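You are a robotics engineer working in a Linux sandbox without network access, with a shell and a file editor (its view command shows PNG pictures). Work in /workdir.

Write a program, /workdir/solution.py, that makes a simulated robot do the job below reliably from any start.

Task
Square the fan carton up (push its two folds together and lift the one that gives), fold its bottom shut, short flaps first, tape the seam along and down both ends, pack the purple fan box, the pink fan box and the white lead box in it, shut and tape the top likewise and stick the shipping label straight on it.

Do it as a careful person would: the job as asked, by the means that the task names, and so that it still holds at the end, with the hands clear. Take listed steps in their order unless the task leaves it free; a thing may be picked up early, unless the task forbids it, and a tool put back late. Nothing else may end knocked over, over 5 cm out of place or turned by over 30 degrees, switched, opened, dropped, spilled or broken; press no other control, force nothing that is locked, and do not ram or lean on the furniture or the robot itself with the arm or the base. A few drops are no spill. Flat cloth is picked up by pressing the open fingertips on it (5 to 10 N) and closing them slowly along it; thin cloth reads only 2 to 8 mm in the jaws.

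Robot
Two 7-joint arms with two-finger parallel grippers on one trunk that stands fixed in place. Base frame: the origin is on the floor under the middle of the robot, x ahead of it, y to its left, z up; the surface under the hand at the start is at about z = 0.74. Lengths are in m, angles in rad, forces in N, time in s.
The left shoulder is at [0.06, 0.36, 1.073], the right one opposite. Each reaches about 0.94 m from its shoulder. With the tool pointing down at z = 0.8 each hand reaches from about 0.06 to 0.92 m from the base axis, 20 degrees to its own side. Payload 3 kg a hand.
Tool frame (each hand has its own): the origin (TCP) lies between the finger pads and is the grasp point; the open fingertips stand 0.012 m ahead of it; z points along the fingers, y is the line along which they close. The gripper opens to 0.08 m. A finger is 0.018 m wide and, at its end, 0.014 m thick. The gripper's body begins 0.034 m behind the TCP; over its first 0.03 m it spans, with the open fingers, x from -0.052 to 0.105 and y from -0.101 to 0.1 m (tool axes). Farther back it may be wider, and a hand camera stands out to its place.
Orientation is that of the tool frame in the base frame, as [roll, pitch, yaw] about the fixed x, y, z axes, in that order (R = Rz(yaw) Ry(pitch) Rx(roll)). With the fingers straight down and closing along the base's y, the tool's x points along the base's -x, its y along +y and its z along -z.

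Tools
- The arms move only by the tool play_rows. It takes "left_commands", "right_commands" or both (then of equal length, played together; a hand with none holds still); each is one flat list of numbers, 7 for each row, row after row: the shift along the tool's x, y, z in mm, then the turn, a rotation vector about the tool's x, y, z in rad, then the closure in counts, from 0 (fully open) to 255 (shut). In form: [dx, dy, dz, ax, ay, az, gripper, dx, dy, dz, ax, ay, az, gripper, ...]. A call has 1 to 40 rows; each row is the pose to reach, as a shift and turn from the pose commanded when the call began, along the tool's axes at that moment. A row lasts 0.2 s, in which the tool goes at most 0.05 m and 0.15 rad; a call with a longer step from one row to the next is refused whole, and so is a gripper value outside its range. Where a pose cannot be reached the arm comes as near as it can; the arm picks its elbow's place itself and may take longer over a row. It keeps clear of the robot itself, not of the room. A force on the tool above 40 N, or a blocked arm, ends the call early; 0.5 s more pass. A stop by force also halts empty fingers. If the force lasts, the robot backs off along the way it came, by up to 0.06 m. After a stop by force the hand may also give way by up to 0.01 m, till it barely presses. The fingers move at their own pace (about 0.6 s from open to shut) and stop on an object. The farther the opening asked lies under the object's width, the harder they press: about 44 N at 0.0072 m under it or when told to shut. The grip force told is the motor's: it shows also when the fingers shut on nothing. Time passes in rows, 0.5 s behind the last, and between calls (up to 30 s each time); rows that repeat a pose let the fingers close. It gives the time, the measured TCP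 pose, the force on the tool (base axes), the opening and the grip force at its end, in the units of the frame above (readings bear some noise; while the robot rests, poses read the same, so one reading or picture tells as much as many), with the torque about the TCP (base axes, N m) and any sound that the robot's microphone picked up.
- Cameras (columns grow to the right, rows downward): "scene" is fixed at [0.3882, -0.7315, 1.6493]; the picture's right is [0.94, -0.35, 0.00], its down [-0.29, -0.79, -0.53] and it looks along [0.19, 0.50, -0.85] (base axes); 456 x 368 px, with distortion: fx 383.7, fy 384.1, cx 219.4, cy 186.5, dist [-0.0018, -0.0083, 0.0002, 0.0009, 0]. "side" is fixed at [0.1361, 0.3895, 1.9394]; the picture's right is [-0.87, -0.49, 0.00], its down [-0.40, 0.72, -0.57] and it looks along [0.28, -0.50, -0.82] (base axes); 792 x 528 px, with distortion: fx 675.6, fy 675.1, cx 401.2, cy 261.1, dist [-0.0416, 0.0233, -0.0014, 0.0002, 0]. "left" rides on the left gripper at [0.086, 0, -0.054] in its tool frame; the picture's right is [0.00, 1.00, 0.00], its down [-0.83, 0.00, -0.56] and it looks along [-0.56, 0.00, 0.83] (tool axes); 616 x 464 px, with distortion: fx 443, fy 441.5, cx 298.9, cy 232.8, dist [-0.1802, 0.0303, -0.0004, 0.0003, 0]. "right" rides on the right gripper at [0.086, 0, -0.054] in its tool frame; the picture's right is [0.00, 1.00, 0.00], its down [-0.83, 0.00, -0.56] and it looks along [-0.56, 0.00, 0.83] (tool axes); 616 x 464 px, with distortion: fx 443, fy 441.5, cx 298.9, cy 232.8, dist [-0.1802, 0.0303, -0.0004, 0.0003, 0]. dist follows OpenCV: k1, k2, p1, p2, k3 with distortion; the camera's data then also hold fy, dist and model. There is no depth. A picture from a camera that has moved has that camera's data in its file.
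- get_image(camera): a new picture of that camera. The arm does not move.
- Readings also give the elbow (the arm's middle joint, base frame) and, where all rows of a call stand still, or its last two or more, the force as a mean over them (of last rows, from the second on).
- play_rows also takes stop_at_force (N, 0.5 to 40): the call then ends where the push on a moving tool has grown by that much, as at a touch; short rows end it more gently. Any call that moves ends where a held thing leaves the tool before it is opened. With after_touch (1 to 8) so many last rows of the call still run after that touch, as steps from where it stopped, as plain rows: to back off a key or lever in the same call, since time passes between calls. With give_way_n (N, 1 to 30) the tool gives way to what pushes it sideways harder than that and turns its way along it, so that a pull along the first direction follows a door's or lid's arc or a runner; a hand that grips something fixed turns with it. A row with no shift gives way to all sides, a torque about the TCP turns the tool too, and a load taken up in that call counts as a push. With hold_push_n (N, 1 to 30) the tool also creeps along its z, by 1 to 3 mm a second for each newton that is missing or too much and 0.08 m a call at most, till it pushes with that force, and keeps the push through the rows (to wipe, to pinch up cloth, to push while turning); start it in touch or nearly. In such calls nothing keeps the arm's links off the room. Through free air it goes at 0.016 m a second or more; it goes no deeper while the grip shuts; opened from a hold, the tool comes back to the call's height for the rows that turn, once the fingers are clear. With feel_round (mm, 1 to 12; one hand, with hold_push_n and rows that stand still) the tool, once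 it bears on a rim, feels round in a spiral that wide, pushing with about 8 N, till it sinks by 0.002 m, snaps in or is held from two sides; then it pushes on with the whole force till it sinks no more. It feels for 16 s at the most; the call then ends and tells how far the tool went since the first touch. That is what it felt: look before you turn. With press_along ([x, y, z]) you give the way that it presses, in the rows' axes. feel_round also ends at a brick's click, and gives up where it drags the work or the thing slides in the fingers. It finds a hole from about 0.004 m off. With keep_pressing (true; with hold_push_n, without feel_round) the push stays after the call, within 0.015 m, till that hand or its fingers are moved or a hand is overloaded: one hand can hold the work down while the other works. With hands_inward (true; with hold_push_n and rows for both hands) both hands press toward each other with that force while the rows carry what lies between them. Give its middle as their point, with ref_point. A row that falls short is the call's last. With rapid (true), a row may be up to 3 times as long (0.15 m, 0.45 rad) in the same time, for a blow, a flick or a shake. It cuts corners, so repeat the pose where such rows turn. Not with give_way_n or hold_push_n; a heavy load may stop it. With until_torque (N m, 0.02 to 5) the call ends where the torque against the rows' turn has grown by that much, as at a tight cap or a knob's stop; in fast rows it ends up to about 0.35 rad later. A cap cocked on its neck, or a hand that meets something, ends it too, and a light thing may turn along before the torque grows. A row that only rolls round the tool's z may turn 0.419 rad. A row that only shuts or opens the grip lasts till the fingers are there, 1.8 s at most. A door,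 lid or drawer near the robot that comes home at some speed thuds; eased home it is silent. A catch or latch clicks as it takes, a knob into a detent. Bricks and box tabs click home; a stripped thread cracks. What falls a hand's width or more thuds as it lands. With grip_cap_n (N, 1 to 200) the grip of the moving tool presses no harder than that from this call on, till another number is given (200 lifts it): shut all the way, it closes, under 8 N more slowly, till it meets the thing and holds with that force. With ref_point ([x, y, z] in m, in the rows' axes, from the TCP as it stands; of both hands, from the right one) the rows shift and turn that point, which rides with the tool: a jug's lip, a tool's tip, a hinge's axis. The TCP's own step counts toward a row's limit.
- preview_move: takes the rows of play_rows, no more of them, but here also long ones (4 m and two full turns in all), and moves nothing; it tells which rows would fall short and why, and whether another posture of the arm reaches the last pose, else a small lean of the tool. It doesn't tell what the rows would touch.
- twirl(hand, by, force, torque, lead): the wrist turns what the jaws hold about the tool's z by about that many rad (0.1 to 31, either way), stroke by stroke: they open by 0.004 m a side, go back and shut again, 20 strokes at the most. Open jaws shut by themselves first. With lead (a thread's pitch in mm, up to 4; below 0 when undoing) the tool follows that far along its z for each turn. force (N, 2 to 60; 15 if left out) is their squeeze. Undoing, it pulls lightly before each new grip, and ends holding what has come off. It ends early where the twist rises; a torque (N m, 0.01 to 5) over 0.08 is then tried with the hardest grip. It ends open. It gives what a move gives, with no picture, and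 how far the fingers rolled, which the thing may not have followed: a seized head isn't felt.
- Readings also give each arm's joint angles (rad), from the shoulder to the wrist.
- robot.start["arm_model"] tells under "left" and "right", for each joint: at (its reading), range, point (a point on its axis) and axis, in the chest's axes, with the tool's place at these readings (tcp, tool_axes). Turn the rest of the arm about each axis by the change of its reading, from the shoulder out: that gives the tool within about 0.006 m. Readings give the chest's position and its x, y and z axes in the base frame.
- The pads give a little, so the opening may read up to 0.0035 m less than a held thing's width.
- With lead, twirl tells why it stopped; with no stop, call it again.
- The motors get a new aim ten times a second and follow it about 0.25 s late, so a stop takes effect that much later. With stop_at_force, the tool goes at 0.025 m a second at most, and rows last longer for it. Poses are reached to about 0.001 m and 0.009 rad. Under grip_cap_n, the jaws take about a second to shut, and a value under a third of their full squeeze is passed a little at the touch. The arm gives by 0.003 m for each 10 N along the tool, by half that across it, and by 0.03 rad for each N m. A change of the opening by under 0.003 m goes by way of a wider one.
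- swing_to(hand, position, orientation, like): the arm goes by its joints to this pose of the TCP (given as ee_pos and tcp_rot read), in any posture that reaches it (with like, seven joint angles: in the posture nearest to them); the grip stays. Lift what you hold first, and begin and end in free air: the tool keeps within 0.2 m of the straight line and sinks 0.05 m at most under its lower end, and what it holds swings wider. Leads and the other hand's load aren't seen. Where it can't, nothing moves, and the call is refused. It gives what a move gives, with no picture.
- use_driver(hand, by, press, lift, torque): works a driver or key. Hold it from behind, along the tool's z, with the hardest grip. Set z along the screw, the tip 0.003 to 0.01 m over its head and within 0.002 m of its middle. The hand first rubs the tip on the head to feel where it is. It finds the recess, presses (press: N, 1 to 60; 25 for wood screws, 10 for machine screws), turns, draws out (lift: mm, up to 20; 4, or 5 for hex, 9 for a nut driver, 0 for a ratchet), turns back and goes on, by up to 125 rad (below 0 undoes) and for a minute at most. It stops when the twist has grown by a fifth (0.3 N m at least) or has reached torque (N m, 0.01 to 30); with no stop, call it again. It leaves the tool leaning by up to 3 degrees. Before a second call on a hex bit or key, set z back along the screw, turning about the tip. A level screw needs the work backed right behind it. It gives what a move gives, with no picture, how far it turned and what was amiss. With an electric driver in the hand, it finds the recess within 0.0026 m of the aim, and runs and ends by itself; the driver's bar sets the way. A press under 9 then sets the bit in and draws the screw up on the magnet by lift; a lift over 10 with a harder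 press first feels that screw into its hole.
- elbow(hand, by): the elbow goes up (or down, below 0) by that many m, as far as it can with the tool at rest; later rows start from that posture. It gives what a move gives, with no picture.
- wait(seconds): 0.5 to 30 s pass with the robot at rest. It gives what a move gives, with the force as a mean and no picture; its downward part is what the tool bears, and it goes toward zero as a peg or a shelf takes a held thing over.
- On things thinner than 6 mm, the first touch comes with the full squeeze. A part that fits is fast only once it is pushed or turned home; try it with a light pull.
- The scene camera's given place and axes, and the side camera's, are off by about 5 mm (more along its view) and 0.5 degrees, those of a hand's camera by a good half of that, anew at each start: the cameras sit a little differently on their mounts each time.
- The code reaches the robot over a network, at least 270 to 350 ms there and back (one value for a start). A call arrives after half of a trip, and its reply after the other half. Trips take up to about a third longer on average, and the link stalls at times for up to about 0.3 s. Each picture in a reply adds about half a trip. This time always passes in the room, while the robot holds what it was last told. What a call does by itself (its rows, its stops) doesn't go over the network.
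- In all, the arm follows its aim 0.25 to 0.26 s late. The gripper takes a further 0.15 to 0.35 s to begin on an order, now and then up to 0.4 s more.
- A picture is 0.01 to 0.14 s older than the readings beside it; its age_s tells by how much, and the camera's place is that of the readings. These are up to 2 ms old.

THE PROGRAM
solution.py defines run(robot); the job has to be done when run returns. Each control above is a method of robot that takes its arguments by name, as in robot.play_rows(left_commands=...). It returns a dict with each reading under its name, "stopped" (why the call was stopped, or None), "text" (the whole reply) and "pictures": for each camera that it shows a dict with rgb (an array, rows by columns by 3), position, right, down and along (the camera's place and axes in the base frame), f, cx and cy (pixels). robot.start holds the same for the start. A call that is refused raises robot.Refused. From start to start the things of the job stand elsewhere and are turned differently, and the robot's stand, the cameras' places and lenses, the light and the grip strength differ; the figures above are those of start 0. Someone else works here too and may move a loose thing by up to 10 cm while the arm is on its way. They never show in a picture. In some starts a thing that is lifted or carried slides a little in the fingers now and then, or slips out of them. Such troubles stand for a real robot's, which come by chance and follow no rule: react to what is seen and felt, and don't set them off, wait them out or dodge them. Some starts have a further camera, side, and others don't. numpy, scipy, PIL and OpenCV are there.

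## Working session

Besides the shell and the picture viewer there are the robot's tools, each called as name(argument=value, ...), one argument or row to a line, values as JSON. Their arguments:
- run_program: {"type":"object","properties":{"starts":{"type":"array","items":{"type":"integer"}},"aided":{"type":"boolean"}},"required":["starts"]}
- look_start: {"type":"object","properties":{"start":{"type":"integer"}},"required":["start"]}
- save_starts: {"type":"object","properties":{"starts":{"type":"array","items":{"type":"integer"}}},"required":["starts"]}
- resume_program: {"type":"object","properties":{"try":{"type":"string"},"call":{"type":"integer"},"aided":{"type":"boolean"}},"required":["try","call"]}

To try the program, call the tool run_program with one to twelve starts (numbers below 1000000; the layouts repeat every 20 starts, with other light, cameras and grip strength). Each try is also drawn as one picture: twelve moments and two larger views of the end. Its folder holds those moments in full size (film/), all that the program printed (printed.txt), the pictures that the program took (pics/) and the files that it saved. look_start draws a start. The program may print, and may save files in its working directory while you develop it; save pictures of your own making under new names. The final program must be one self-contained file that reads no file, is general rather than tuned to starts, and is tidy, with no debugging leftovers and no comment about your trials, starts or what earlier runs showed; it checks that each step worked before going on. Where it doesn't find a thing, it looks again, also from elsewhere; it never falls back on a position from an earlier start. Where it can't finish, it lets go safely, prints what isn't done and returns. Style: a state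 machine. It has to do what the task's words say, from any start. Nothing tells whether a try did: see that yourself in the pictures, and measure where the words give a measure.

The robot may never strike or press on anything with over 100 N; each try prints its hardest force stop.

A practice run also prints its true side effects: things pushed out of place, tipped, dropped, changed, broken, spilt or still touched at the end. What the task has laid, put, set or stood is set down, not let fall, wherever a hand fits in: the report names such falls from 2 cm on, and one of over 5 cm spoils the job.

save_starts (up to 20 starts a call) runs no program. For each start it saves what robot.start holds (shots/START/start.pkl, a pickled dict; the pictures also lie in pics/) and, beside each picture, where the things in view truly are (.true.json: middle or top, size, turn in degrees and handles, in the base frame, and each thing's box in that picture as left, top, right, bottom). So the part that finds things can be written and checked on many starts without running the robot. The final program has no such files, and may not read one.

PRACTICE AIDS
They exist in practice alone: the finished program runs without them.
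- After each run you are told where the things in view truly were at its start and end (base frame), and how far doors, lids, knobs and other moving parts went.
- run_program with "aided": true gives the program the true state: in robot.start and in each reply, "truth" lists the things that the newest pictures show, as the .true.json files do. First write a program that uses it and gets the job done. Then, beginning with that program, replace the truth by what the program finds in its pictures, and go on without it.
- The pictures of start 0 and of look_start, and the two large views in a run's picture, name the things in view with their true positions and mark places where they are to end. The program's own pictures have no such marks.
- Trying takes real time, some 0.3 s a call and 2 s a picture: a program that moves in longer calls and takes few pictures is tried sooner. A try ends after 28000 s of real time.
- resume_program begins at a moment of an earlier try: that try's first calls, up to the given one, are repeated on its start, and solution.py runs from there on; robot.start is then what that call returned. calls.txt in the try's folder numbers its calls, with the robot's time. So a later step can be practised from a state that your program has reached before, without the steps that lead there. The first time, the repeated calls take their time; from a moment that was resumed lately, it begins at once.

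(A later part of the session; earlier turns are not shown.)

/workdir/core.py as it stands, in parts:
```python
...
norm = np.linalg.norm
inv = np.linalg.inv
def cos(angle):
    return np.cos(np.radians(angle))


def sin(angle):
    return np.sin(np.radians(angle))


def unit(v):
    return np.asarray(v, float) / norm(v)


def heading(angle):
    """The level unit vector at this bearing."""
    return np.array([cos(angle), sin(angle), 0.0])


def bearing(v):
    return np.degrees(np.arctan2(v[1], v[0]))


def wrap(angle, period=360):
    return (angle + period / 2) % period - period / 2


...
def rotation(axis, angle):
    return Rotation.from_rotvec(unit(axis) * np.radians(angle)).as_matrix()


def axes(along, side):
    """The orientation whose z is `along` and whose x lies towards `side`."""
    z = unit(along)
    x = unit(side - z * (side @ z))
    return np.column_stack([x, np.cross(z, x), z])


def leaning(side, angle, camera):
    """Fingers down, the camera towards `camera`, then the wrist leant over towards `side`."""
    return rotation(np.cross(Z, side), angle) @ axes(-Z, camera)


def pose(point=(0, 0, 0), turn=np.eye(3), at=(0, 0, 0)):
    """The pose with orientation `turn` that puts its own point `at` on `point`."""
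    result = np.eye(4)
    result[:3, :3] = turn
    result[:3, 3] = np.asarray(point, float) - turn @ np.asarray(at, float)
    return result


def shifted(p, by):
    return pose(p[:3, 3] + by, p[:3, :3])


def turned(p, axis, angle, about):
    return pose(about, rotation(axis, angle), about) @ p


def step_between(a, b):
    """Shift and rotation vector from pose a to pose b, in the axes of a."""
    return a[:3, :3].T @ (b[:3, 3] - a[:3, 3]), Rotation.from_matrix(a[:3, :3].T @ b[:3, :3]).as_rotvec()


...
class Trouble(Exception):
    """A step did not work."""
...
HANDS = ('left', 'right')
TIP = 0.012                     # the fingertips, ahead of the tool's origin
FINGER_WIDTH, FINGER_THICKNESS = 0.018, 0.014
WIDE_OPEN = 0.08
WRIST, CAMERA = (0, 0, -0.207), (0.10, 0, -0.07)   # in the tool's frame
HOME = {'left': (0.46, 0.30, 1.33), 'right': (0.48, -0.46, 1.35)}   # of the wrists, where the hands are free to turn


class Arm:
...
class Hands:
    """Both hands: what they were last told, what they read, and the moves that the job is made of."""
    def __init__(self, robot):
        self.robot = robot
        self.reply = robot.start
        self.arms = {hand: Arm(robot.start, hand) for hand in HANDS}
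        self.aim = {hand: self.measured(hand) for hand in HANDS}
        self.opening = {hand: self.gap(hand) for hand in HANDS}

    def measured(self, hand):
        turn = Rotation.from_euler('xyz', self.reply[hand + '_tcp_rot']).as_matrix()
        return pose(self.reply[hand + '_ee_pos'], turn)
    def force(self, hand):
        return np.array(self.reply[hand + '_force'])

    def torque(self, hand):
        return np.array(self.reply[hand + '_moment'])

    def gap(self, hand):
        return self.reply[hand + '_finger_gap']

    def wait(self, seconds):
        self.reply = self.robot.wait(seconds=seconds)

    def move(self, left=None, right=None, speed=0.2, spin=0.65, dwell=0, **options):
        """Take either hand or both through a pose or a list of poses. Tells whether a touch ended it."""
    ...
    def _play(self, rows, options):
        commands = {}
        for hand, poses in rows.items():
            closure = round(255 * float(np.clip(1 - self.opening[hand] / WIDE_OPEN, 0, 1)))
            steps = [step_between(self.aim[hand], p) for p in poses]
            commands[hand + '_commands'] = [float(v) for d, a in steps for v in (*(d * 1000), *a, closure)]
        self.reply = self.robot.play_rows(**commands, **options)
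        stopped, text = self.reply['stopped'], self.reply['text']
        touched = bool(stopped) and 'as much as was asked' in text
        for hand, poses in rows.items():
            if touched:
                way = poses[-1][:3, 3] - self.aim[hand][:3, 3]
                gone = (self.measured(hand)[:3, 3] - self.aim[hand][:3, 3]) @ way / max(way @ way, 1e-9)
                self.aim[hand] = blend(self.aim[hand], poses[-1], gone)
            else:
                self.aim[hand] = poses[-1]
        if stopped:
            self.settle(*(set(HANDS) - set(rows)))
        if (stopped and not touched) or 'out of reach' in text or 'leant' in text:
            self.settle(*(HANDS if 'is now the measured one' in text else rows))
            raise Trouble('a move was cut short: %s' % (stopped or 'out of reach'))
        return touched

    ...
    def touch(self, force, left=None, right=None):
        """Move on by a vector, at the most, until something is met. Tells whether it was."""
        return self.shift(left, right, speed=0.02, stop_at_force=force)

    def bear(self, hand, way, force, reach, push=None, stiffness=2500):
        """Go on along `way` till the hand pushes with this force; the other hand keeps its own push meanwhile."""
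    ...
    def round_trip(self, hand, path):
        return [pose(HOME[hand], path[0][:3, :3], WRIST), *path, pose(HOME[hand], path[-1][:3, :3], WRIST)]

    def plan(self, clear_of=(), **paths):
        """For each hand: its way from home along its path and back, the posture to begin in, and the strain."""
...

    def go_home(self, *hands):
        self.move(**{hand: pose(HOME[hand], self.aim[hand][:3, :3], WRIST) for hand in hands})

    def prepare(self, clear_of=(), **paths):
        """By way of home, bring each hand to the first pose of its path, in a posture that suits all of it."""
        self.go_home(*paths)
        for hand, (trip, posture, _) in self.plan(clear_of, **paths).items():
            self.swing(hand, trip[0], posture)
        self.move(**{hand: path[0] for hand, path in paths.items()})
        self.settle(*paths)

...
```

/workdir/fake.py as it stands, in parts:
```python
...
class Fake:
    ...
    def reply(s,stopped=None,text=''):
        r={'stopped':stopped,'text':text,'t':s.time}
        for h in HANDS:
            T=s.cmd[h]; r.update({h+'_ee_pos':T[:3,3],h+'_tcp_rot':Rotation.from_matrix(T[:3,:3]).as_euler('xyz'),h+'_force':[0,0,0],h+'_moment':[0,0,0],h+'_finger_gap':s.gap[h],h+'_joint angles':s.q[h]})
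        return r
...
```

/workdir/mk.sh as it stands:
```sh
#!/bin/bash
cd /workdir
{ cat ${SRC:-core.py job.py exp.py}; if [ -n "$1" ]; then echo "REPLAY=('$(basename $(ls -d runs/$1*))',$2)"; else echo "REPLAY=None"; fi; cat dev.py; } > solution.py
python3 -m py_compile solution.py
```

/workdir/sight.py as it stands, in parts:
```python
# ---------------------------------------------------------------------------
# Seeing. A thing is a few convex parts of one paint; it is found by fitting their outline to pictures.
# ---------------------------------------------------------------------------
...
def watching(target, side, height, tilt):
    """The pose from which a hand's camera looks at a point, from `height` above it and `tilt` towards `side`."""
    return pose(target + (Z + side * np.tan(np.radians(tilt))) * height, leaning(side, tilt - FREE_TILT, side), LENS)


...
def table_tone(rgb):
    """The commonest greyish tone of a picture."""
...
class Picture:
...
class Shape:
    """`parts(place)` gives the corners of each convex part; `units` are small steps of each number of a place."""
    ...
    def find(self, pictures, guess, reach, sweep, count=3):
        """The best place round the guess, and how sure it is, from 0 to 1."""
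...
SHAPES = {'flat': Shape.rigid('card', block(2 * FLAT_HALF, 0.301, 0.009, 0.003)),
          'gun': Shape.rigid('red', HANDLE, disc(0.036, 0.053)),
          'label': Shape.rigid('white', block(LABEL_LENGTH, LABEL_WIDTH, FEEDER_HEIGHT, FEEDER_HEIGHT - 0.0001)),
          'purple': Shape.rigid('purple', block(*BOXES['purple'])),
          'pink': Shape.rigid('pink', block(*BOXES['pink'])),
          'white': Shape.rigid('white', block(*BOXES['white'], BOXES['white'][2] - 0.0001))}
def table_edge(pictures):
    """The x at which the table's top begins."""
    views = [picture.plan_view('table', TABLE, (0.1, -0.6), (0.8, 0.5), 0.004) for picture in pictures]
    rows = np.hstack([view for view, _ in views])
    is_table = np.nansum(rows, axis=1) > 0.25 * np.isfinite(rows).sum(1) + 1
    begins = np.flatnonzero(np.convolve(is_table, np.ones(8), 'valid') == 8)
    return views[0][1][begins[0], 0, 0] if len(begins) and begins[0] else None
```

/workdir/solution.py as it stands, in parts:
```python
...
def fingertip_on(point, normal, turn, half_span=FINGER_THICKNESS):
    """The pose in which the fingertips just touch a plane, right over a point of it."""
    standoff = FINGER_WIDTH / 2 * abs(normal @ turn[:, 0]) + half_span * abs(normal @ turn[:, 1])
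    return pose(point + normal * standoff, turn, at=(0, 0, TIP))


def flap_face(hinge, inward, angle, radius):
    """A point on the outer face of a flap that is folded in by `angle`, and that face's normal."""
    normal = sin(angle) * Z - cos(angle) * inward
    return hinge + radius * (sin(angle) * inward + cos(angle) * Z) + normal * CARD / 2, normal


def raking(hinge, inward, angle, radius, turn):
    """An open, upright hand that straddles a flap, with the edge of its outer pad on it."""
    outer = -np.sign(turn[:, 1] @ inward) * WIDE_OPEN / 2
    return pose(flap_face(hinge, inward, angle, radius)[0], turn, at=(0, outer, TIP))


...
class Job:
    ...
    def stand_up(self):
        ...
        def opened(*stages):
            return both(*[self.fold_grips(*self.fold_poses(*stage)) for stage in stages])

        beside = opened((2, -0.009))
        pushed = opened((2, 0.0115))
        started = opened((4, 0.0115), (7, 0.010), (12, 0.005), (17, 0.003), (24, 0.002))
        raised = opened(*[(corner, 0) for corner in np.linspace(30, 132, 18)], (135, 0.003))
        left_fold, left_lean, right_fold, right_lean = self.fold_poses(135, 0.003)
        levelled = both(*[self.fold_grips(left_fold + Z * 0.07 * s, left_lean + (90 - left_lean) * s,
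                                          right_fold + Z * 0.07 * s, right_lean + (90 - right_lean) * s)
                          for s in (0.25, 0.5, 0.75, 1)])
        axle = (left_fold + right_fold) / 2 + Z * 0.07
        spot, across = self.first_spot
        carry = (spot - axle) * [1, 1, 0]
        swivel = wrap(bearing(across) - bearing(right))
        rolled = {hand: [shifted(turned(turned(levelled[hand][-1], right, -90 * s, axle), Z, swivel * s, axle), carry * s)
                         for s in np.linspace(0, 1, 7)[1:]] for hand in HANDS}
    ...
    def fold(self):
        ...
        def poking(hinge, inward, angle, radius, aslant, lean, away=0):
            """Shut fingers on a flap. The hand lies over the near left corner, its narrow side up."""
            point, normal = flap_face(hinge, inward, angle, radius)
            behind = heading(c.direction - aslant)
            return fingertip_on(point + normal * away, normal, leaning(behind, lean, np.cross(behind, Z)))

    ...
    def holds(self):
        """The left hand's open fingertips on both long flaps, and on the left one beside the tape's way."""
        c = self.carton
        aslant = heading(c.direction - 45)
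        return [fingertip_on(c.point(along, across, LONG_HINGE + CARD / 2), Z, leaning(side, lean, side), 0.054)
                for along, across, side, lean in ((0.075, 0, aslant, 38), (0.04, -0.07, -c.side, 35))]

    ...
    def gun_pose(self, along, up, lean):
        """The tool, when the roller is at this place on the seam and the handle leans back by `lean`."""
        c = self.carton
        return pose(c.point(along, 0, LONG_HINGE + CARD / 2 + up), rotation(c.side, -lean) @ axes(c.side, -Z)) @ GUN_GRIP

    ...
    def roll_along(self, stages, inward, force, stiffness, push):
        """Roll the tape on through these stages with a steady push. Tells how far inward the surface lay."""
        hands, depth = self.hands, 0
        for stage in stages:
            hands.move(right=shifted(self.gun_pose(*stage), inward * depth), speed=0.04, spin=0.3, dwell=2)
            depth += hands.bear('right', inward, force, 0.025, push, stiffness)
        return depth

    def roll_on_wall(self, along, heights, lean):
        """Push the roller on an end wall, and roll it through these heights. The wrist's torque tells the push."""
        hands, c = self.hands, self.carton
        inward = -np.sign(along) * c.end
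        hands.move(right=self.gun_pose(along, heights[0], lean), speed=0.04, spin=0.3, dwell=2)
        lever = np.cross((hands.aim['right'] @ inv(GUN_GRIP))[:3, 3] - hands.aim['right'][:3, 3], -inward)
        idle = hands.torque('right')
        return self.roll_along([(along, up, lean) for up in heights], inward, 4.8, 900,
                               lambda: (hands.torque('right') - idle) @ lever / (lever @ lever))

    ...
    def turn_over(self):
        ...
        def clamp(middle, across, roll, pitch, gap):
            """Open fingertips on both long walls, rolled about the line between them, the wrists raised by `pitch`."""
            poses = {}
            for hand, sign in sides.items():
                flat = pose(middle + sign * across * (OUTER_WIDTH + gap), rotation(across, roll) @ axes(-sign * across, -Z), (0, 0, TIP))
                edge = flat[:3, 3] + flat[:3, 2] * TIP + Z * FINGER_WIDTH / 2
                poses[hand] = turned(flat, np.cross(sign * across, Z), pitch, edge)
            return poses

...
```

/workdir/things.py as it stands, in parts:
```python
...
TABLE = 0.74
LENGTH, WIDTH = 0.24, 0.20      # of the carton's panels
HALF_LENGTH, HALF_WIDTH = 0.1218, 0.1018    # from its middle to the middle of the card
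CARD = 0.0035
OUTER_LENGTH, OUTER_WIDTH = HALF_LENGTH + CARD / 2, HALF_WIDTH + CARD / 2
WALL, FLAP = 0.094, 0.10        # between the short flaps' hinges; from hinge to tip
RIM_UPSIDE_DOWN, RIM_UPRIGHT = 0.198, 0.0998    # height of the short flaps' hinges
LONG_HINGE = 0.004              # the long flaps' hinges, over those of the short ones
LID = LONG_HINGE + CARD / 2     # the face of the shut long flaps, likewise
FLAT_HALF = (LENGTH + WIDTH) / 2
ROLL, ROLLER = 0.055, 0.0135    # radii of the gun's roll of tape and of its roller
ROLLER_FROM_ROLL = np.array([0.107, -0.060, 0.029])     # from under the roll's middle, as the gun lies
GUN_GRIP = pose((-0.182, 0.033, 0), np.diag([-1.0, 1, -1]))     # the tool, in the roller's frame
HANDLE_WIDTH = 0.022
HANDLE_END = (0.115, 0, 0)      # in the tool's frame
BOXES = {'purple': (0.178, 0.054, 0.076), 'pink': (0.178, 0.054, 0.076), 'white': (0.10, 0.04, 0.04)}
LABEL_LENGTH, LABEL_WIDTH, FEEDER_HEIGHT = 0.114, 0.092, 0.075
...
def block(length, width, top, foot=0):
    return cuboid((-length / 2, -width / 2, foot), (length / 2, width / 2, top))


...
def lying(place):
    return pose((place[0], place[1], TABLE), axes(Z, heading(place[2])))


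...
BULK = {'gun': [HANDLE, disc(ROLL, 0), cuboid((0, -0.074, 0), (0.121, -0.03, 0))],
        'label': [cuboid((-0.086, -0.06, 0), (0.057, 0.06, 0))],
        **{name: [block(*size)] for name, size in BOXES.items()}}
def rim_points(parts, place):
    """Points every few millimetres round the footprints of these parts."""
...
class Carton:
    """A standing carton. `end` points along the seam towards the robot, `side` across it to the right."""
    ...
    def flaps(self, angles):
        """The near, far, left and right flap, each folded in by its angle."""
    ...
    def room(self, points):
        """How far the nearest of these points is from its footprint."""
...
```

```bash
cd /workdir && cat > eyes.py <<'E'


class Eyes:
    """Finds things with the hands' cameras, and remembers where they were last seen."""

    def __init__(self, robot, hands):
        self.robot, self.hands = robot, hands
        self.grey, self.places, self.edge = {}, {}, None

    def shoot(self, *hands):
        pictures = []
        for hand in hands:
            data = self.robot.get_image(camera=hand)['pictures'][hand]
            if hand not in self.grey:
                self.grey[hand] = table_tone(data['rgb'])
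            pictures.append(Picture(data, self.grey[hand], self.hands.gap(hand)))
        return pictures

    def look(self, **poses):
        self.hands.prepare(**{hand: [p] for hand, p in poses.items()})
        return self.shoot(*poses)

    def spot(self, name, pictures, guess, reach, sweep):
        """Tells whether the pictures show the thing round the guess, and notes its place."""
        place, sureness = SHAPES[name].find(pictures, guess, reach, sweep)
        if sureness > (0.78 if name == 'white' else 0.62):
            self.places[name] = place
            return True
        return False

    def survey(self):
        """Find the table's edge and everything that the job needs."""
        self.places.clear()
        for ahead, aside in ((0.53, 0), (0.64, 0.07), (0.46, -0.07)):
            pictures = self.look(left=watching(np.array([ahead, aside + 0.14, TABLE]), -X, 0.72, 10),
                                 right=watching(np.array([ahead, aside - 0.42, TABLE]), -X, 0.72, 10))
            self.edge = self.edge or table_edge(pictures)
            for name, (x, y, direction), reach, sweep in (
                    ('flat', (0.18, -0.28, -90), (0.15, 0.3), 40), ('gun', (0.25, -0.58, 0), (0.2, 0.3), 60),
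                    ('label', (0.32, 0.08, 180), (0.15, 0.3), 60), *[(box, (0.18, 0.12, 180), (0.2, 0.4), 90) for box in BOXES]):
                if self.edge and name not in self.places:
                    self.spot(name, pictures, (self.edge + x, y, direction), reach, sweep)
            if len(self.places) == len(SHAPES):
                return
        raise Trouble('not found: %s' % ', '.join(set(SHAPES) - set(self.places)))

    def search(self, name, hand):
        """Look for a thing that is not where it was, from one side after another."""
        last = self.places[name]
        for turn in (0, 50, -50):
            side = heading(bearing(self.hands.arms[hand].shoulder - lying(last)[:3, 3]) + turn)
            if self.spot(name, self.look(**{hand: watching(lying(last)[:3, 3], side, 0.62, 16)}), last, 0.25, 90):
                return
        raise Trouble('not found: %s' % name)

    def unmoved(self, name, pictures):
        last = self.places[name]
        place, sureness = SHAPES[name].find(pictures, last, 0.04, 10)
        return sureness > 0.45 and norm(place[:2] - last[:2]) < 0.01 and abs(wrap(place[2] - last[2], 180)) < 3

    def carton(self, guess, shut=False, hands=HANDS):
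        """The standing carton, measured near where it should be."""
        shape = Shape.carton(guess.rim, shut)
        for height, turn in ((0.36 if shut else 0.48, 0), (0.52, 20), (0.52, -20)):
            sides = {'left': heading(135 + turn), 'right': heading(255 + turn)}
            pictures = self.look(**{hand: watching(guess.point(0, 0, 0), sides[hand], height, 29) for hand in hands})
            place, sureness = shape.find(pictures, [*guess.place, *[0] * (0 if shut else 4)], 0.12, 30)
            if sureness > 0.62:
                return Carton(*place[:4], guess.rim)
        raise Trouble('the carton is not standing as it should')
E
cat > job.py <<'E'


# ---------------------------------------------------------------------------
# The job
# ---------------------------------------------------------------------------

TAPE_DOWN = 0.06                # how far the tape goes down each end
FIRST_LEAN = -15                # the gun leans ahead by this much from the start
END_LEAN = -43                  # and by this much to keep its blade off the last wall
TOWARDS_OWN_SIDE = {'left': -1, 'right': 1}     # along the carton's `side`
BOX_END = {'purple': -1, 'pink': 1, 'white': 0}  # where each box goes: far end, near end, middle


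def other(hand):
    return HANDS[hand == 'left']


def together(*stages):
    """Paths for both hands, from lists of (left, right) poses."""
    return dict(zip(HANDS, map(list, zip(*[pair for stage in stages for pair in stage]))))


def fingertip_on(point, normal, turn, half_span=FINGER_THICKNESS):
    """The pose in which the fingertips just touch a plane, right over a point of it."""
    standoff = FINGER_WIDTH / 2 * abs(normal @ turn[:, 0]) + half_span * abs(normal @ turn[:, 1])
    return pose(point + normal * standoff, turn, at=(0, 0, TIP))


def flap_face(hinge, inward, angle, radius):
    """A point on the outer face of a flap that is folded in by `angle`, and that face's normal."""
    normal = sin(angle) * Z - cos(angle) * inward
    return hinge + radius * (sin(angle) * inward + cos(angle) * Z) + normal * CARD / 2, normal


def raking(hinge, inward, angle, radius, turn):
    """An open, upright hand that straddles a flap, with the edge of its outer pad on it."""
    outer = -np.sign(turn[:, 1] @ inward) * WIDE_OPEN / 2
    return pose(flap_face(hinge, inward, angle, radius)[0], turn, at=(0, outer, TIP))


def require(condition, complaint):
    if not condition:
        raise Trouble(complaint)


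class Job:
    """Each state is a method that does one step, checks it, and returns the next state."""

    def __init__(self, robot):
        self.hands = Hands(robot)
        self.eyes = Eyes(robot, self.hands)
        self.carton = None
        self.to_pack = list(BOXES)

    # ----- finding things and room -----

    def survey(self):
        self.eyes.survey()
        self.gun_home = self.eyes.places['gun']
        return self.make_room

    def footprints(self, *names):
        return np.vstack([rim_points(BULK[name], self.eyes.places[name]) for name in names])

    def free_place(self, rim, points, room, x, direction, corner=90):
        """The place for the carton, as little to the right of the middle as can be, that leaves these points room."""
        options = [Carton(x, y, direction, corner, rim) for y in np.arange(-0.12, -0.5, -0.005)]
        return max(options, key=lambda carton: min(carton.room(points), room))

    def station(self, rim, points, room):
        """A free place where both arms can fold and tape."""
        x = np.clip(0.52, self.eyes.edge + 0.145, self.eyes.edge + 0.20)
        carton = self.free_place(rim, points, room, x, np.interp(x, [0.42, 0.52, 0.58, 0.64], [220, 205, 192, 182]))
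        self.hands.home['right'] = (0.48, min(-0.46, carton.middle[1] - 0.30), 1.38)
        return carton

    def close_in(self, name, paths_of):
        """Bring hands to a thing, looking on the way whether it is still there.

        `paths_of(place)` gives each hand's path: where it looks from, where it waits close by, and what follows.
        """
        hands, eyes = self.hands, self.eyes
        for _ in range(4):
            last = eyes.places[name]
            paths = paths_of(last)
            hands.prepare(**paths)
            if not eyes.spot(name, eyes.shoot(*paths), last, 0.13, 40):
                eyes.search(name, list(paths)[-1])
            elif norm((eyes.places[name] - last) / [0.025, 0.025, 8]) < 1:
                paths = paths_of(eyes.places[name])
                hands.move(**{hand: path[1] for hand, path in paths.items()}, speed=0.15)
                if eyes.unmoved(name, eyes.shoot(*paths)):
                    return paths
                hands.move(**{hand: path[0] for hand, path in paths.items()})
        raise Trouble('cannot get to: %s' % name)

    def room_wanted(self, sign, *names):
        """How much nearer than they should be these things are to the flat carton's left (-1) or right (1) fold."""
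        x, y, direction = self.eyes.places['flat']
        out, along = ((self.footprints(*names) - (x, y)) @ np.column_stack([heading(direction), heading(direction + 90)])[:2]).T
        return (np.interp(abs(along), [0.04, 0.05, 0.16, 0.17], [0.032, 0.012, 0.012, -1]) + FLAT_HALF - sign * out).max()

    def make_room(self):
        """Make room for the fingers beside both folds: shift the gun and slide the carton to the right."""
        hands, places = self.hands, self.eyes.places
        right = heading(places['flat'][2])
        slide = self.room_wanted(-1, 'label', *BOXES)
        slide = slide + 0.004 if slide > 0.003 else 0
        shift = slide + self.room_wanted(1, 'gun')
        if shift > 0.003:
            self.take_gun()
            self.put_gun(places['gun'] + right * (shift + 0.006))
        if slide:
            def path_of(place):
                press = pose(lying(place)[:3, 3] + Z * 0.009, axes(-Z, right), (0, 0, TIP))
                return {'right': [shifted(press, Z * 0.36), shifted(press, Z * 0.2), press]}

            hands.opening['right'] = WIDE_OPEN
            hands.move(right=shifted(self.close_in('flat', path_of)['right'][-1], Z * 0.012))
            require(hands.touch(3, right=-Z * 0.02), 'the flat carton was not felt')
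            hands.bear('right', -Z, 5, 0.008)
            hands.shift(right=right * slide, speed=0.02, dwell=1)
            hands.shift(right=Z * 0.05)
            places['flat'] = places['flat'] + right * slide
        return self.stand_up

    # ----- squaring up -----

    def standing_up(self, place):
        """Both hands' poses in each stage of opening the flat carton and standing it on its top flaps."""
        right = heading(place[2])
        foot = lying(place)[:3, 3] + right * (LENGTH - FLAT_HALF)

        def folds(corner, squeeze):
            """Where the folds are, and how the hands lean, when the carton is opened by `corner` on its lowest edge."""
            front = np.degrees(np.arctan2(WIDTH * sin(corner), LENGTH + WIDTH * cos(corner)))
            front *= np.interp(corner, [24, 70], [0, 1])
            end = corner - front
            margin = 0.002 * sin(corner / 2) - squeeze
            left_fold = foot - right * (LENGTH * cos(front) + margin + np.interp(corner, [24, 50], [0.0015, 0]))
            right_fold = foot + right * (WIDTH * cos(end) + margin)
            return (left_fold + Z * (LENGTH * sin(front) + 0.003), np.interp(end, [24, 45, 80], [-16, 5, 50]),
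                    right_fold + Z * (WIDTH * sin(end) + np.interp(corner, [24, 90], [-0.002, 0.002])), front - 12)

        def grips(left_fold, left_lean, right_fold, right_lean):
            edge = (-FINGER_WIDTH / 2, 0, TIP)
            return (pose(left_fold, leaning(-right, left_lean, -right), edge),
                    pose(right_fold, leaning(right, right_lean, right), edge))

        def opened(*stages):
            return [grips(*folds(*stage)) for stage in stages]

        beside = opened((2, -0.008))
        left_fold, left_lean, right_fold, right_lean = folds(135, 0.003)
        levelled = [grips(left_fold + Z * 0.07 * s, left_lean + (90 - left_lean) * s,
                          right_fold + Z * 0.07 * s, right_lean + (90 - right_lean) * s) for s in (0.25, 0.5, 0.75, 1)]
        axle = (left_fold + right_fold) / 2 + Z * 0.07
        carry = (self.carton.middle - axle) * [1, 1, 0]
        swivel = wrap(self.carton.direction + 47 - place[2])
        rolled = [[shifted(turned(turned(p, right, -90 * s, axle), Z, swivel * s, axle), carry * s) for p in levelled[-1]]
                  for s in np.linspace(0, 1, 7)[1:]]
        return dict(above=[[shifted(p, Z * height) for p in beside[0]] for height in (0.26, 0.10)],
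                    beside=beside,
                    pushed=opened((2, 0.0115)),
                    started=opened((4, 0.0115), (7, 0.010), (12, 0.005), (17, 0.003), (24, 0.002)),
                    raised=opened(*[(corner, 0) for corner in np.linspace(30, 132, 18)], (135, 0.003)),
                    levelled=levelled,
                    rolled=rolled,
                    lowered=[[shifted(p, Z * (TABLE + 0.16 - axle[2])) for p in rolled[-1]]])

    def stand_up(self):
        hands = self.hands
        x = np.clip(0.52, self.eyes.edge + 0.13, self.eyes.edge + 0.18)
        self.carton = self.free_place(RIM_UPSIDE_DOWN, self.footprints('gun', 'label', *BOXES), 0.04, x, 221, 115)
        across = heading(self.carton.direction + 47)
        hands.opening.update(left=0.04, right=0.04)
        self.close_in('flat', lambda place: together(*self.standing_up(place).values()))
        stages = {name: together(stage) for name, stage in self.standing_up(self.eyes.places['flat']).items()}
        hands.move(**stages['beside'], speed=0.06)
        hands.move(**stages['pushed'], speed=0.02, dwell=2)
        hands.move(**stages['started'], speed=0.04)
        hands.move(**stages['raised'], speed=0.06, dwell=2)
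        hands.move(**stages['levelled'], speed=0.06, spin=0.4)
        hands.move(**stages['rolled'], speed=0.08, spin=0.4)
        hands.move(**stages['lowered'], speed=0.06)
        hands.touch(2, left=-Z * 0.016, right=-Z * 0.016)
        hands.shift(left=-across * 0.035 + Z * 0.01, right=across * 0.035 + Z * 0.01, speed=0.025)
        hands.shift(left=-across * 0.04 + Z * 0.03, right=across * 0.04 + Z * 0.03, speed=0.04)
        hands.shift(left=-across * 0.03 + Z * 0.05, right=across * 0.03 + Z * 0.05)
        self.carton = self.eyes.carton(self.carton)
        return self.square

    def square(self):
        """Pinch both long flaps, and set the carton down square where it is to be taped."""
        hands, start = self.hands, self.carton
        goal = self.station(RIM_UPSIDE_DOWN, self.footprints('gun', 'label', *BOXES), 0.04)

        def pinches(share, lift):
            c = Carton(*(start.place + (goal.place - start.place) * share), goal.rim)
            return [pose(c.point(0.08 * sign, HALF_WIDTH * sign, LONG_HINGE + FLAP - 0.025 + lift), axes(-Z, c.end), (0, 0, TIP))
                    for sign in (-1, 1)]

        way = [pinches(share, 0.01) for share in np.linspace(0, 1, 7)]
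        hands.opening.update(left=0.05, right=0.05)
        hands.prepare(**together([pinches(0, 0.05), pinches(0, 0)], way, [pinches(1, 0)]))
        hands.move(*pinches(0, 0), speed=0.1)
        hands.grip(left=0, right=0)
        require(all(hands.holds(hand, CARD) for hand in HANDS), 'the flaps were missed')
        hands.move(**together(way), speed=0.08, spin=0.35, dwell=3)
        hands.move(*pinches(1, 0), speed=0.04)
        hands.grip(left=0.04, right=0.04)
        hands.shift(left=Z * 0.04, right=Z * 0.04)
        self.carton = self.eyes.carton(goal)
        require(abs(self.carton.corner - 90) < 6, 'the carton is not square')
        return self.fold

    # ----- folding -----

    def fold(self):
        """Fold the short flaps in, then the long ones; the left hand ends holding them all down."""
        hands, c = self.hands, self.carton

        def poking(hinge, inward, angle, radius, aslant, lean, away=0):
            """Shut fingers on a flap. The hand lies over the near left corner, its narrow side up."""
            point, normal = flap_face(hinge, inward, angle, radius)
            behind = heading(c.direction - aslant)
            return fingertip_on(point + normal * away, normal, leaning(behind, lean, np.cross(behind, Z)))

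        near_hinge = c.point(HALF_LENGTH, -0.03, 0)
        near_flap = [poking(near_hinge, -c.end, 0, 0.05, 37, 64, 0.03)]
        near_flap += [poking(near_hinge, -c.end, angle, np.interp(angle, [0, 90], [0.045, 0.027]), 37, 64)
                      for angle in (0, 15, 30, 45, 60, 75, 85, 92)]

        holder = axes(-Z, -c.side)
        far_hinge = c.point(-HALF_LENGTH, 0.025, 0)
        anchor = pose(far_hinge + Z * 0.076, holder, (0, 0, TIP))
        far_flap = [raking(far_hinge, c.end, angle, 0.074, holder) for angle in (0, 15, 30, 45, 60, 75, 88, 98)]
        leant = turned(far_flap[-1], c.end, -20, c.point(0, 0.025 + FINGER_WIDTH / 2, 0))

        left_hinge = c.point(0.098, -HALF_WIDTH, LONG_HINGE)
        left_flap = [poking(left_hinge, c.side, 0, 0.068, 45, 58, 0.03)]
        left_flap += [poking(left_hinge, c.side, angle, 0.068, 45, np.interp(angle, [0, 90], [58, 40]))
                      for angle in (0, 15, 30, 45, 60, 75, 90)]
        round_the_corner = [shifted(near_flap[-1], Z * 0.015 + c.end * 0.055), shifted(left_flap[0], c.end * 0.05)]

        rake = axes(-Z, c.end)
        right_hinge = c.point(-0.085, HALF_WIDTH, LONG_HINGE)
        right_flap = [raking(right_hinge, -c.side, angle, np.interp(angle, [0, 45, 90], [0.075, 0.07, HALF_WIDTH - 0.04]), rake)
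                      for angle in (0, 15, 30, 45, 60, 75, 85, 90)]
        over_the_top = [shifted(leant, Z * 0.02), shifted(far_flap[-1], Z * 0.125 + c.side * 0.03),
                        shifted(right_flap[0], Z * 0.05 + c.side * 0.03), shifted(right_flap[0], c.side * 0.03)]
        straddle, aside = self.holds()

        hands.opening.update(left=0, right=0.05)
        hands.prepare(left=[shifted(near_flap[0], -c.side * 0.06 + Z * 0.08), *near_flap, *round_the_corner, *left_flap],
                      right=[shifted(anchor, Z * 0.05), anchor, *far_flap, leant, *over_the_top, *right_flap])
        hands.move(right=anchor, speed=0.1)
        hands.grip(right=0)
        require(hands.holds('right', CARD), 'the far flap was missed')
        hands.move(left=near_flap[0])
        hands.move(left=near_flap, speed=0.05)
        hands.grip(right=WIDE_OPEN)
        hands.move(right=far_flap, speed=0.07)
        hands.move(left=round_the_corner + left_flap[:1], right=leant, speed=0.12)
        hands.move(left=left_flap, speed=0.06)
        hands.move(right=over_the_top, speed=0.15)
        hands.move(right=right_flap, speed=0.07)
        hands.shift(right=-Z * 0.002, speed=0.02)
        hands.shift(left=Z * 0.04 - c.side * 0.04)
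        hands.opening['left'] = WIDE_OPEN
        hands.prepare(left=[straddle @ pose(-Z * 0.11), straddle, aside], clear_of=self.tape_path())
        hands.move(left=shifted(straddle, Z * 0.012), speed=0.12)
        hands.move(left=shifted(straddle, -Z * 0.002), speed=0.04, dwell=2)
        hands.shift(right=Z * 0.05, dwell=2)
        hands.bear('left', -Z, 13, 0.012)
        self.carton = self.eyes.carton(c, shut=True, hands=['right'])
        return self.fetch_gun

    def holds(self):
        """The left hand's open fingertips on both long flaps, and on the left one beside the tape's way."""
        c = self.carton
        aslant = heading(c.direction - 45)
        return [fingertip_on(c.point(along, across, LID), Z, leaning(side, lean, side), 0.054)
                for along, across, side, lean in ((0.075, 0, aslant, 38), (0.04, -0.07, -c.side, 35))]

    # ----- taping -----

    @staticmethod
    def gun_path(place):
        grip = lying(place) @ pose(ROLLER_FROM_ROLL) @ GUN_GRIP
        return {'right': [grip @ pose((0.03, 0, -0.26)), shifted(grip, Z * 0.07), grip]}

    def take_gun(self):
        hands = self.hands
        hands.opening['right'] = 0.056
        grip = self.close_in('gun', self.gun_path)['right'][-1]
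        hands.move(right=grip, speed=0.06)
        hands.grip(right=0)
        require(hands.holds('right', HANDLE_WIDTH), 'the tape gun was missed')
        hands.shift(right=Z * 0.08, speed=0.08)
        hands.arms['right'].overhang = HANDLE_END

    def put_gun(self, place):
        hands = self.hands
        _, above, grip = self.gun_path(place)['right']
        if norm(step_between(hands.aim['right'], above)[0]) > 0.1:
            hands.prepare(right=[above, grip])
        hands.move(right=[above, shifted(grip, Z * 0.012)], speed=0.1)
        hands.touch(5, right=-Z * 0.022)
        hands.grip(right=0.052)
        hands.arms['right'].overhang = CAMERA
        hands.shift(right=Z * 0.08)
        self.eyes.places['gun'] = place

    def fetch_gun(self):
        self.take_gun()
        return self.tape

    def return_gun(self):
        self.put_gun(self.gun_home)
        return self.turn_over if self.to_pack else self.label

    def gun_pose(self, along, up, lean):
        """The tool, when the roller is at this place on the seam and the handle leans back by `lean`."""
        c = self.carton
        return pose(c.point(along, 0, LID + up), rotation(c.side, -lean) @ axes(c.side, -Z)) @ GUN_GRIP

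    def tape_path(self):
        out = OUTER_LENGTH + ROLLER
        stages = ((-out - 0.015, 0.04, FIRST_LEAN), (-out - 0.015, -TAPE_DOWN, FIRST_LEAN), (-out, 0, FIRST_LEAN),
                  (-0.02, ROLLER, FIRST_LEAN), (OUTER_LENGTH, ROLLER, -30), (out, -0.015, END_LEAN), (out, -TAPE_DOWN, END_LEAN),
                  (out + 0.02, -0.05, END_LEAN), (out + 0.02, -0.03, -30), (out + 0.03, 0.06, -10))
        return [self.gun_pose(*stage) for stage in stages]

    def roll_along(self, stages, inward, depth, force, stiffness, push):
        """Roll the tape on through these stages with a steady push. Tells how far inward the surface lay."""
        for stage in stages:
            self.hands.move(right=shifted(self.gun_pose(*stage), inward * depth), speed=0.04, spin=0.3, dwell=2)
            depth += self.hands.bear('right', inward, force, 0.025, push, stiffness)
        return depth

    def roll_on_wall(self, along, heights, lean):
        """Push the roller on an end wall, and roll it through these heights. The wrist's torque tells the push."""
        hands = self.hands
        inward = -np.sign(along) * self.carton.end
        hands.move(right=self.gun_pose(along, heights[0], lean), speed=0.04, spin=0.3, dwell=2)
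        lever = np.cross((hands.aim['right'] @ inv(GUN_GRIP))[:3, 3] - hands.aim['right'][:3, 3], -inward)
        idle = hands.torque('right')
        return self.roll_along([(along, up, lean) for up in heights], inward, 0, 4.8, 900,
                               lambda: (hands.torque('right') - idle) @ lever / (lever @ lever))

    def tape(self):
        """Roll the tape up the far end, along the seam and down the near end."""
        hands = self.hands
        path = self.tape_path()
        hands.prepare(right=path)
        hands.move(right=path[1], speed=0.08, dwell=3)
        weight = hands.force('right')[2]
        out = OUTER_LENGTH + ROLLER
        hands.heard.clear()
        ahead = self.roll_on_wall(-out - 0.008, (-TAPE_DOWN, -0.04, -0.018), FIRST_LEAN) - 0.015
        hands.move(right=[self.gun_pose(ahead - out + 0.007, 0, FIRST_LEAN),
                          self.gun_pose(ahead - out + 0.010, 0.012, FIRST_LEAN)], speed=0.03)
        require('rip' in hands.heard, 'the tape did not take')

        def roll_on_top(depth, *stages):
            return self.roll_along([(ahead + along, ROLLER, lean) for along, lean in stages], -Z, depth, 8, 2500,
                                   lambda: hands.force('right')[2] - weight)

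        sunk = roll_on_top(0, (-OUTER_LENGTH + 0.005, FIRST_LEAN), (-0.07, FIRST_LEAN), (-0.02, FIRST_LEAN))
        aside = self.holds()[1]
        hands.move(left=[shifted(hands.aim['left'], Z * 0.03), shifted(aside, Z * 0.03), aside], dwell=2)
        hands.bear('left', -Z, 14, 0.012)
        roll_on_top(sunk, (0.05, -18), (OUTER_LENGTH - 0.008, -28))
        hands.move(right=[self.gun_pose(ahead + OUTER_LENGTH + 0.014, 0.011, -36),
                          self.gun_pose(ahead + out + 0.007, -0.003, END_LEAN)], speed=0.03, spin=0.3)
        self.roll_on_wall(ahead + out + 0.007, (-0.016, -0.038, -TAPE_DOWN), END_LEAN)
        hands.move(right=path[-3:], speed=0.06, spin=0.4)
        require('snap' in hands.heard, 'the tape was not cut')
        hands.shift(left=Z * 0.04)
        hands.go_home('left')
        return self.return_gun

    # ----- turning over -----

    def turn_over(self):
        hands = self.hands
        c = self.eyes.carton(self.carton, shut=True)
        hand_room = [rim_points([block(0.06, 0.19, 0), block(0.25, 0.01, 0)], self.eyes.places[name]) for name in BOXES]
        goal = self.station(RIM_UPRIGHT, np.vstack([*hand_room, self.footprints('gun', 'label', *BOXES)]), 0.025)
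        grip_height = 0.018 - WALL

        def clamp(middle, across, roll, pitch, gap):
            """Open fingertips on both long walls, rolled about the line between them, the wrists raised by `pitch`."""
            poses = []
            for sign in (-1, 1):
                flat = pose(middle + sign * across * (OUTER_WIDTH + gap), rotation(across, roll) @ axes(-sign * across, -Z), (0, 0, TIP))
                edge = flat[:3, 3] + flat[:3, 2] * TIP + Z * FINGER_WIDTH / 2
                poses.append(turned(flat, np.cross(sign * across, Z), pitch, edge))
            return poses

        start, end = c.point(0, 0, grip_height), goal.point(0, 0, -WALL - grip_height)
        across, squeeze = heading(c.direction + 90), -0.003

        def aloft(share):
            return (start + (end - start) * share) * [1, 1, 0] + Z * (TABLE + 0.225)

        approach = [clamp(start + Z * 0.13, across, 0, 40, 0.02), clamp(start, across, 0, 40, 0.02)]
        clamped = [clamp(start, across, 0, 40, squeeze)]
        lifted = [clamp(start + (aloft(0) - start) * s, across, 0, 40 * (1 - s * s), squeeze) for s in np.linspace(0, 1, 7)[1:]]
        rolled = [clamp(aloft(s), heading(c.direction + 90 + (goal.direction - c.direction) * s), -180 * s, 0, squeeze)
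                  for s in np.linspace(0, 1, 13)[1:]]
        lowered = [clamp(aloft(1) + (end + Z * 0.008 - aloft(1)) * s, goal.side, -180, 31 * min(1, 2 * s), squeeze)
                   for s in np.linspace(0, 1, 7)[1:]]
        released = [clamp(end + Z * up, goal.side, -180, 31, gap) for up, gap in ((0, 0.012), (0.03, 0.03), (0.16, 0.05))]

        hands.opening.update(left=WIDE_OPEN, right=WIDE_OPEN)
        hands.prepare(**together(approach, clamped, lifted, rolled, lowered, released))
        hands.move(**together(approach), speed=0.12)
        hands.move(**together(clamped), speed=0.025, dwell=2)
        hands.move(**together(lifted), speed=0.07, spin=0.4)
        hands.move(**together(rolled), speed=0.07, spin=0.5)
        hands.move(**together(lowered), speed=0.07, spin=0.4)
        hands.touch(3, left=-Z * 0.016, right=-Z * 0.016)
        hands.move(**together(released), speed=0.08)
        self.carton = self.eyes.carton(goal)
        return self.pack

    # ----- packing -----

    def packing(self, name, place, flip, camera):
        """The stages of putting a box in the carton, across it, with the camera to the left (-1) or right (1).

        Shut fingers then push a fan box towards its end, the hand turned to fit; it turns square to push on by opening.
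        """
        c, towards = self.carton, BOX_END[name]
        length, _, height = BOXES[name]
        grip = height - (0.022 if towards else 0.014)
        hold = (min(0.02, length / 5), 0, TIP)
        floor, tallest = CARD / 2 - WALL, BOXES['pink'][2]
        pick = pose(lying(place)[:3, 3] + Z * grip, axes(-Z, heading(place[2] + flip)), hold)

        def carried(along, up):
            return pose(c.point(along * towards, 0, up), axes(-Z, camera * c.side), hold)

        def inside(along, across, up, yaw):
            turn = axes(-Z, camera * c.side * cos(yaw) + towards * c.end * sin(yaw))
            return pose(c.point(along * towards, -camera * across, floor + tallest + up), turn, (0, 0, TIP))

        over, rest = carried(0, FLAP + 0.025 + grip), floor + max(grip, tallest - 0.043)
        stages = dict(reach=[pick @ pose((0.04, 0, -0.25)), shifted(pick, Z * 0.055)],
                      pick=[pick],
                      carry=[shifted(pick, Z * (over[2, 3] - pick[2, 3])), over],
                      lower=[carried(0, rest + 0.014), carried(0.009, rest + 0.010)],
                      lift=[carried(0.009, rest + 0.005), carried(0, floor + tallest + 0.010)])
        if towards:
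            stages.update(turn=[inside(0, 0.016, 0.010, 15), inside(-0.005, 0.004, 0.010, 35), inside(-0.015, 0, 0.010, 52),
                                inside(-0.038, 0, 0.010, 52), inside(-0.038, 0, -0.016, 52)],
                          push=[inside(0.010, 0, -0.016, 52)],
                          square=[inside(0.006, 0.018, -0.016, 0)],
                          leave=[inside(0, 0.018, -0.016, 0), over])
        else:
            stages.update(leave=[over])
        return stages

    def pack(self):
        hands, name = self.hands, self.to_pack[0]
        width = BOXES[name][1]

        def path_of(place, hand, flip, camera):
            return {hand: [p for stage in self.packing(name, place, flip, camera).values() for p in stage]}

        hands.park(*HANDS)
        ways = [(hand, flip, camera) for hand in HANDS for flip in (0, 180) for camera in (-1, 1)]
        hand, flip, camera = min(ways, key=lambda way: hands.strain(**path_of(self.eyes.places[name], *way)))
        hands.opening[hand] = width + 0.02
        self.close_in(name, lambda place: path_of(place, hand, flip, camera))
        stages = {key: {hand: stage} for key, stage in self.packing(name, self.eyes.places[name], flip, camera).items()}
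        hands.move(**stages['pick'], speed=0.05)
        hands.grip(**{hand: 0})
        require(hands.holds(hand, width), 'the %s box was missed' % name)
        hands.move(**stages['carry'], speed=0.15)
        hands.move(**stages['lower'], speed=0.06, dwell=1)
        hands.touch(3, **{hand: -Z * (0.018 if BOX_END[name] else 0.012)})
        hands.grip(**{hand: width + 0.012})
        hands.move(**stages['lift'], speed=0.06)
        if BOX_END[name]:
            hands.grip(**{hand: 0})
            hands.move(**stages['turn'], speed=0.06)
            hands.move(**stages['push'], speed=0.03)
            hands.move(**stages['square'], speed=0.04)
            hands.grip(**{hand: 0.04})
            hands.grip(**{hand: 0.074})
            hands.grip(**{hand: 0.03})
        hands.move(**stages['leave'], speed=0.1)
        self.to_pack.remove(name)
        self.carton = self.eyes.carton(self.carton)
        return self.pack if self.to_pack else self.fold

    # ----- labelling -----

    def labelling(self, place, hand):
        """The stages in which one hand peels the label off by its free end and lays it on a long flap, far end first."""
        c, sign = self.carton, TOWARDS_OWN_SIDE[hand]
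        free_end = heading(place[2])

        def pinching(point, behind, pitch):
            return pose(point, axes(-behind * cos(pitch) - Z * sin(pitch), sign * np.cross(Z, behind)), (0, 0, TIP))

        def laying(angle, pitch, up=0):
            return pinching(c.point(-0.049 + 0.096 * cos(angle), sign * 0.049, LID + 0.096 * sin(angle) + up), c.end, pitch)

        pinch = pinching(lying(place)[:3, 3] + free_end * (LABEL_LENGTH / 2 - 0.015) + Z * (FEEDER_HEIGHT + 0.003), free_end, 36)
        laid = laying(19, 46)
        return dict(reach=[shifted(pinch @ pose(-Z * 0.10), Z * 0.13), shifted(pinch, free_end * 0.04 + Z * 0.05)],
                    pinch=[shifted(pinch, free_end * 0.035), pinch],
                    peel=[shifted(pinch, Z * 0.105 - free_end * 0.037), shifted(pinch, Z * 0.17 - free_end * 0.02)],
                    carry=[laying(49, 36, 0.07), laying(49, 36, 0.01)],
                    lay=[laying(49, 36, 0.002), laying(40, 38), laying(30, 42), laid],
                    leave=[shifted(laid, c.end * 0.045), shifted(laid, c.end * 0.06 + Z * 0.08)])

    def label(self):
        hands, eyes = self.hands, self.eyes
        c = self.carton = eyes.carton(self.carton, shut=True)

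        def path_of(place, hand):
            return {hand: [p for stage in self.labelling(place, hand).values() for p in stage]}

        hands.park(*HANDS)
        hand = min(HANDS, key=lambda hand: hands.strain(**path_of(eyes.places['label'], hand)))
        presser, sign = other(hand), TOWARDS_OWN_SIDE[hand]
        away = unit(-sign * c.side - c.end)
        dabs = [fingertip_on(c.point(along, sign * 0.049, LID + 0.008), Z, leaning(away, 22, away))
                for along in np.linspace(-0.044, 0.046, 6)]
        hands.opening.update({hand: 0.032, presser: 0})
        self.close_in('label', lambda place: path_of(place, hand))
        stages = {key: {hand: stage} for key, stage in self.labelling(eyes.places['label'], hand).items()}
        hands.move(**stages['pinch'], speed=0.05)
        hands.grip(**{hand: 0.010})
        hands.shift(**{hand: Z * 0.010}, speed=0.04)
        hands.grip(**{hand: 0})
        hands.move(**stages['peel'], speed=0.04)
        hands.move(**stages['carry'], speed=0.12)
        hands.move(**stages['lay'], speed=0.03)
        hands.prepare(**{presser: [shifted(dabs[0], away * 0.06 + Z * 0.08), *dabs]})
        for dab in dabs:
            hands.move(**{presser: dab}, speed=0.08)
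            require(hands.touch(6, **{presser: -Z * 0.018}), 'the lid was not felt')
            hands.bear(presser, -Z, 12, 0.008)
            if dab is dabs[0]:
                hands.grip(**{hand: 0.024})
                hands.move(**stages['leave'], speed=0.04)
                hands.go_home(hand)
            hands.move(**{presser: dab}, speed=0.04)
        hands.shift(**{presser: Z * 0.08})
        self.carton = eyes.carton(c, shut=True)
        return None


def run(robot):
    job = Job(robot)
    state = job.survey
    while state:
        print(state.__name__)
        state = state()
E
python3 - <<'E'
s=open('core.py').read()
s=s.replace("""HOME = {'left': (0.46, 0.30, 1.33), 'right': (0.48, -0.46, 1.35)}   # of the wrists, where the hands are free to turn
""","""HOME = {'left': (0.46, 0.30, 1.33), 'right': (0.48, -0.46, 1.35)}   # of the wrists, where the hands are free to turn
PARKED = {'left': (0.36, 0.58, 1.40), 'right': (0.38, -0.56, 1.40)}  # and where they are out of each other's way
""")
s=s.replace("""        self.opening = {hand: self.gap(hand) for hand in HANDS}
""","""        self.opening = {hand: self.gap(hand) for hand in HANDS}
        self.home = dict(HOME)
        self.heard = []
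""")
s=s.replace("""    def wait(self, seconds):""","""    def holds(self, hand, width):
        return max(width - 0.004, 0.0015) < self.gap(hand) < width + 0.004

    def wait(self, seconds):""")
s=s.replace("""        stopped, text = self.reply['stopped'], self.reply['text']
""","""        stopped, text = self.reply['stopped'], self.reply['text']
        self.heard += self.reply.get('heard', '').split(', ')
""")
s=s.replace("pose(HOME[hand],","pose(self.home[hand],")
s=s.replace("""    def go_home(self, *hands):""","""    def strain(self, **paths):
        return sum(strain for _, _, strain in self.plan(**paths).values())

    def park(self, *hands):
        self.prepare(**{hand: [pose(PARKED[hand], axes(-Z, -X), WRIST)] for hand in hands})

    def go_home(self, *hands):""")
open('core.py','w').write(s)
E
sed -i 's/SRC:-core.py job.py exp.py/SRC:-core.py things.py sight.py eyes.py job.py/' mk.sh; ./mk.sh && wc -l solution.py
```

```text
1308 solution.py
```

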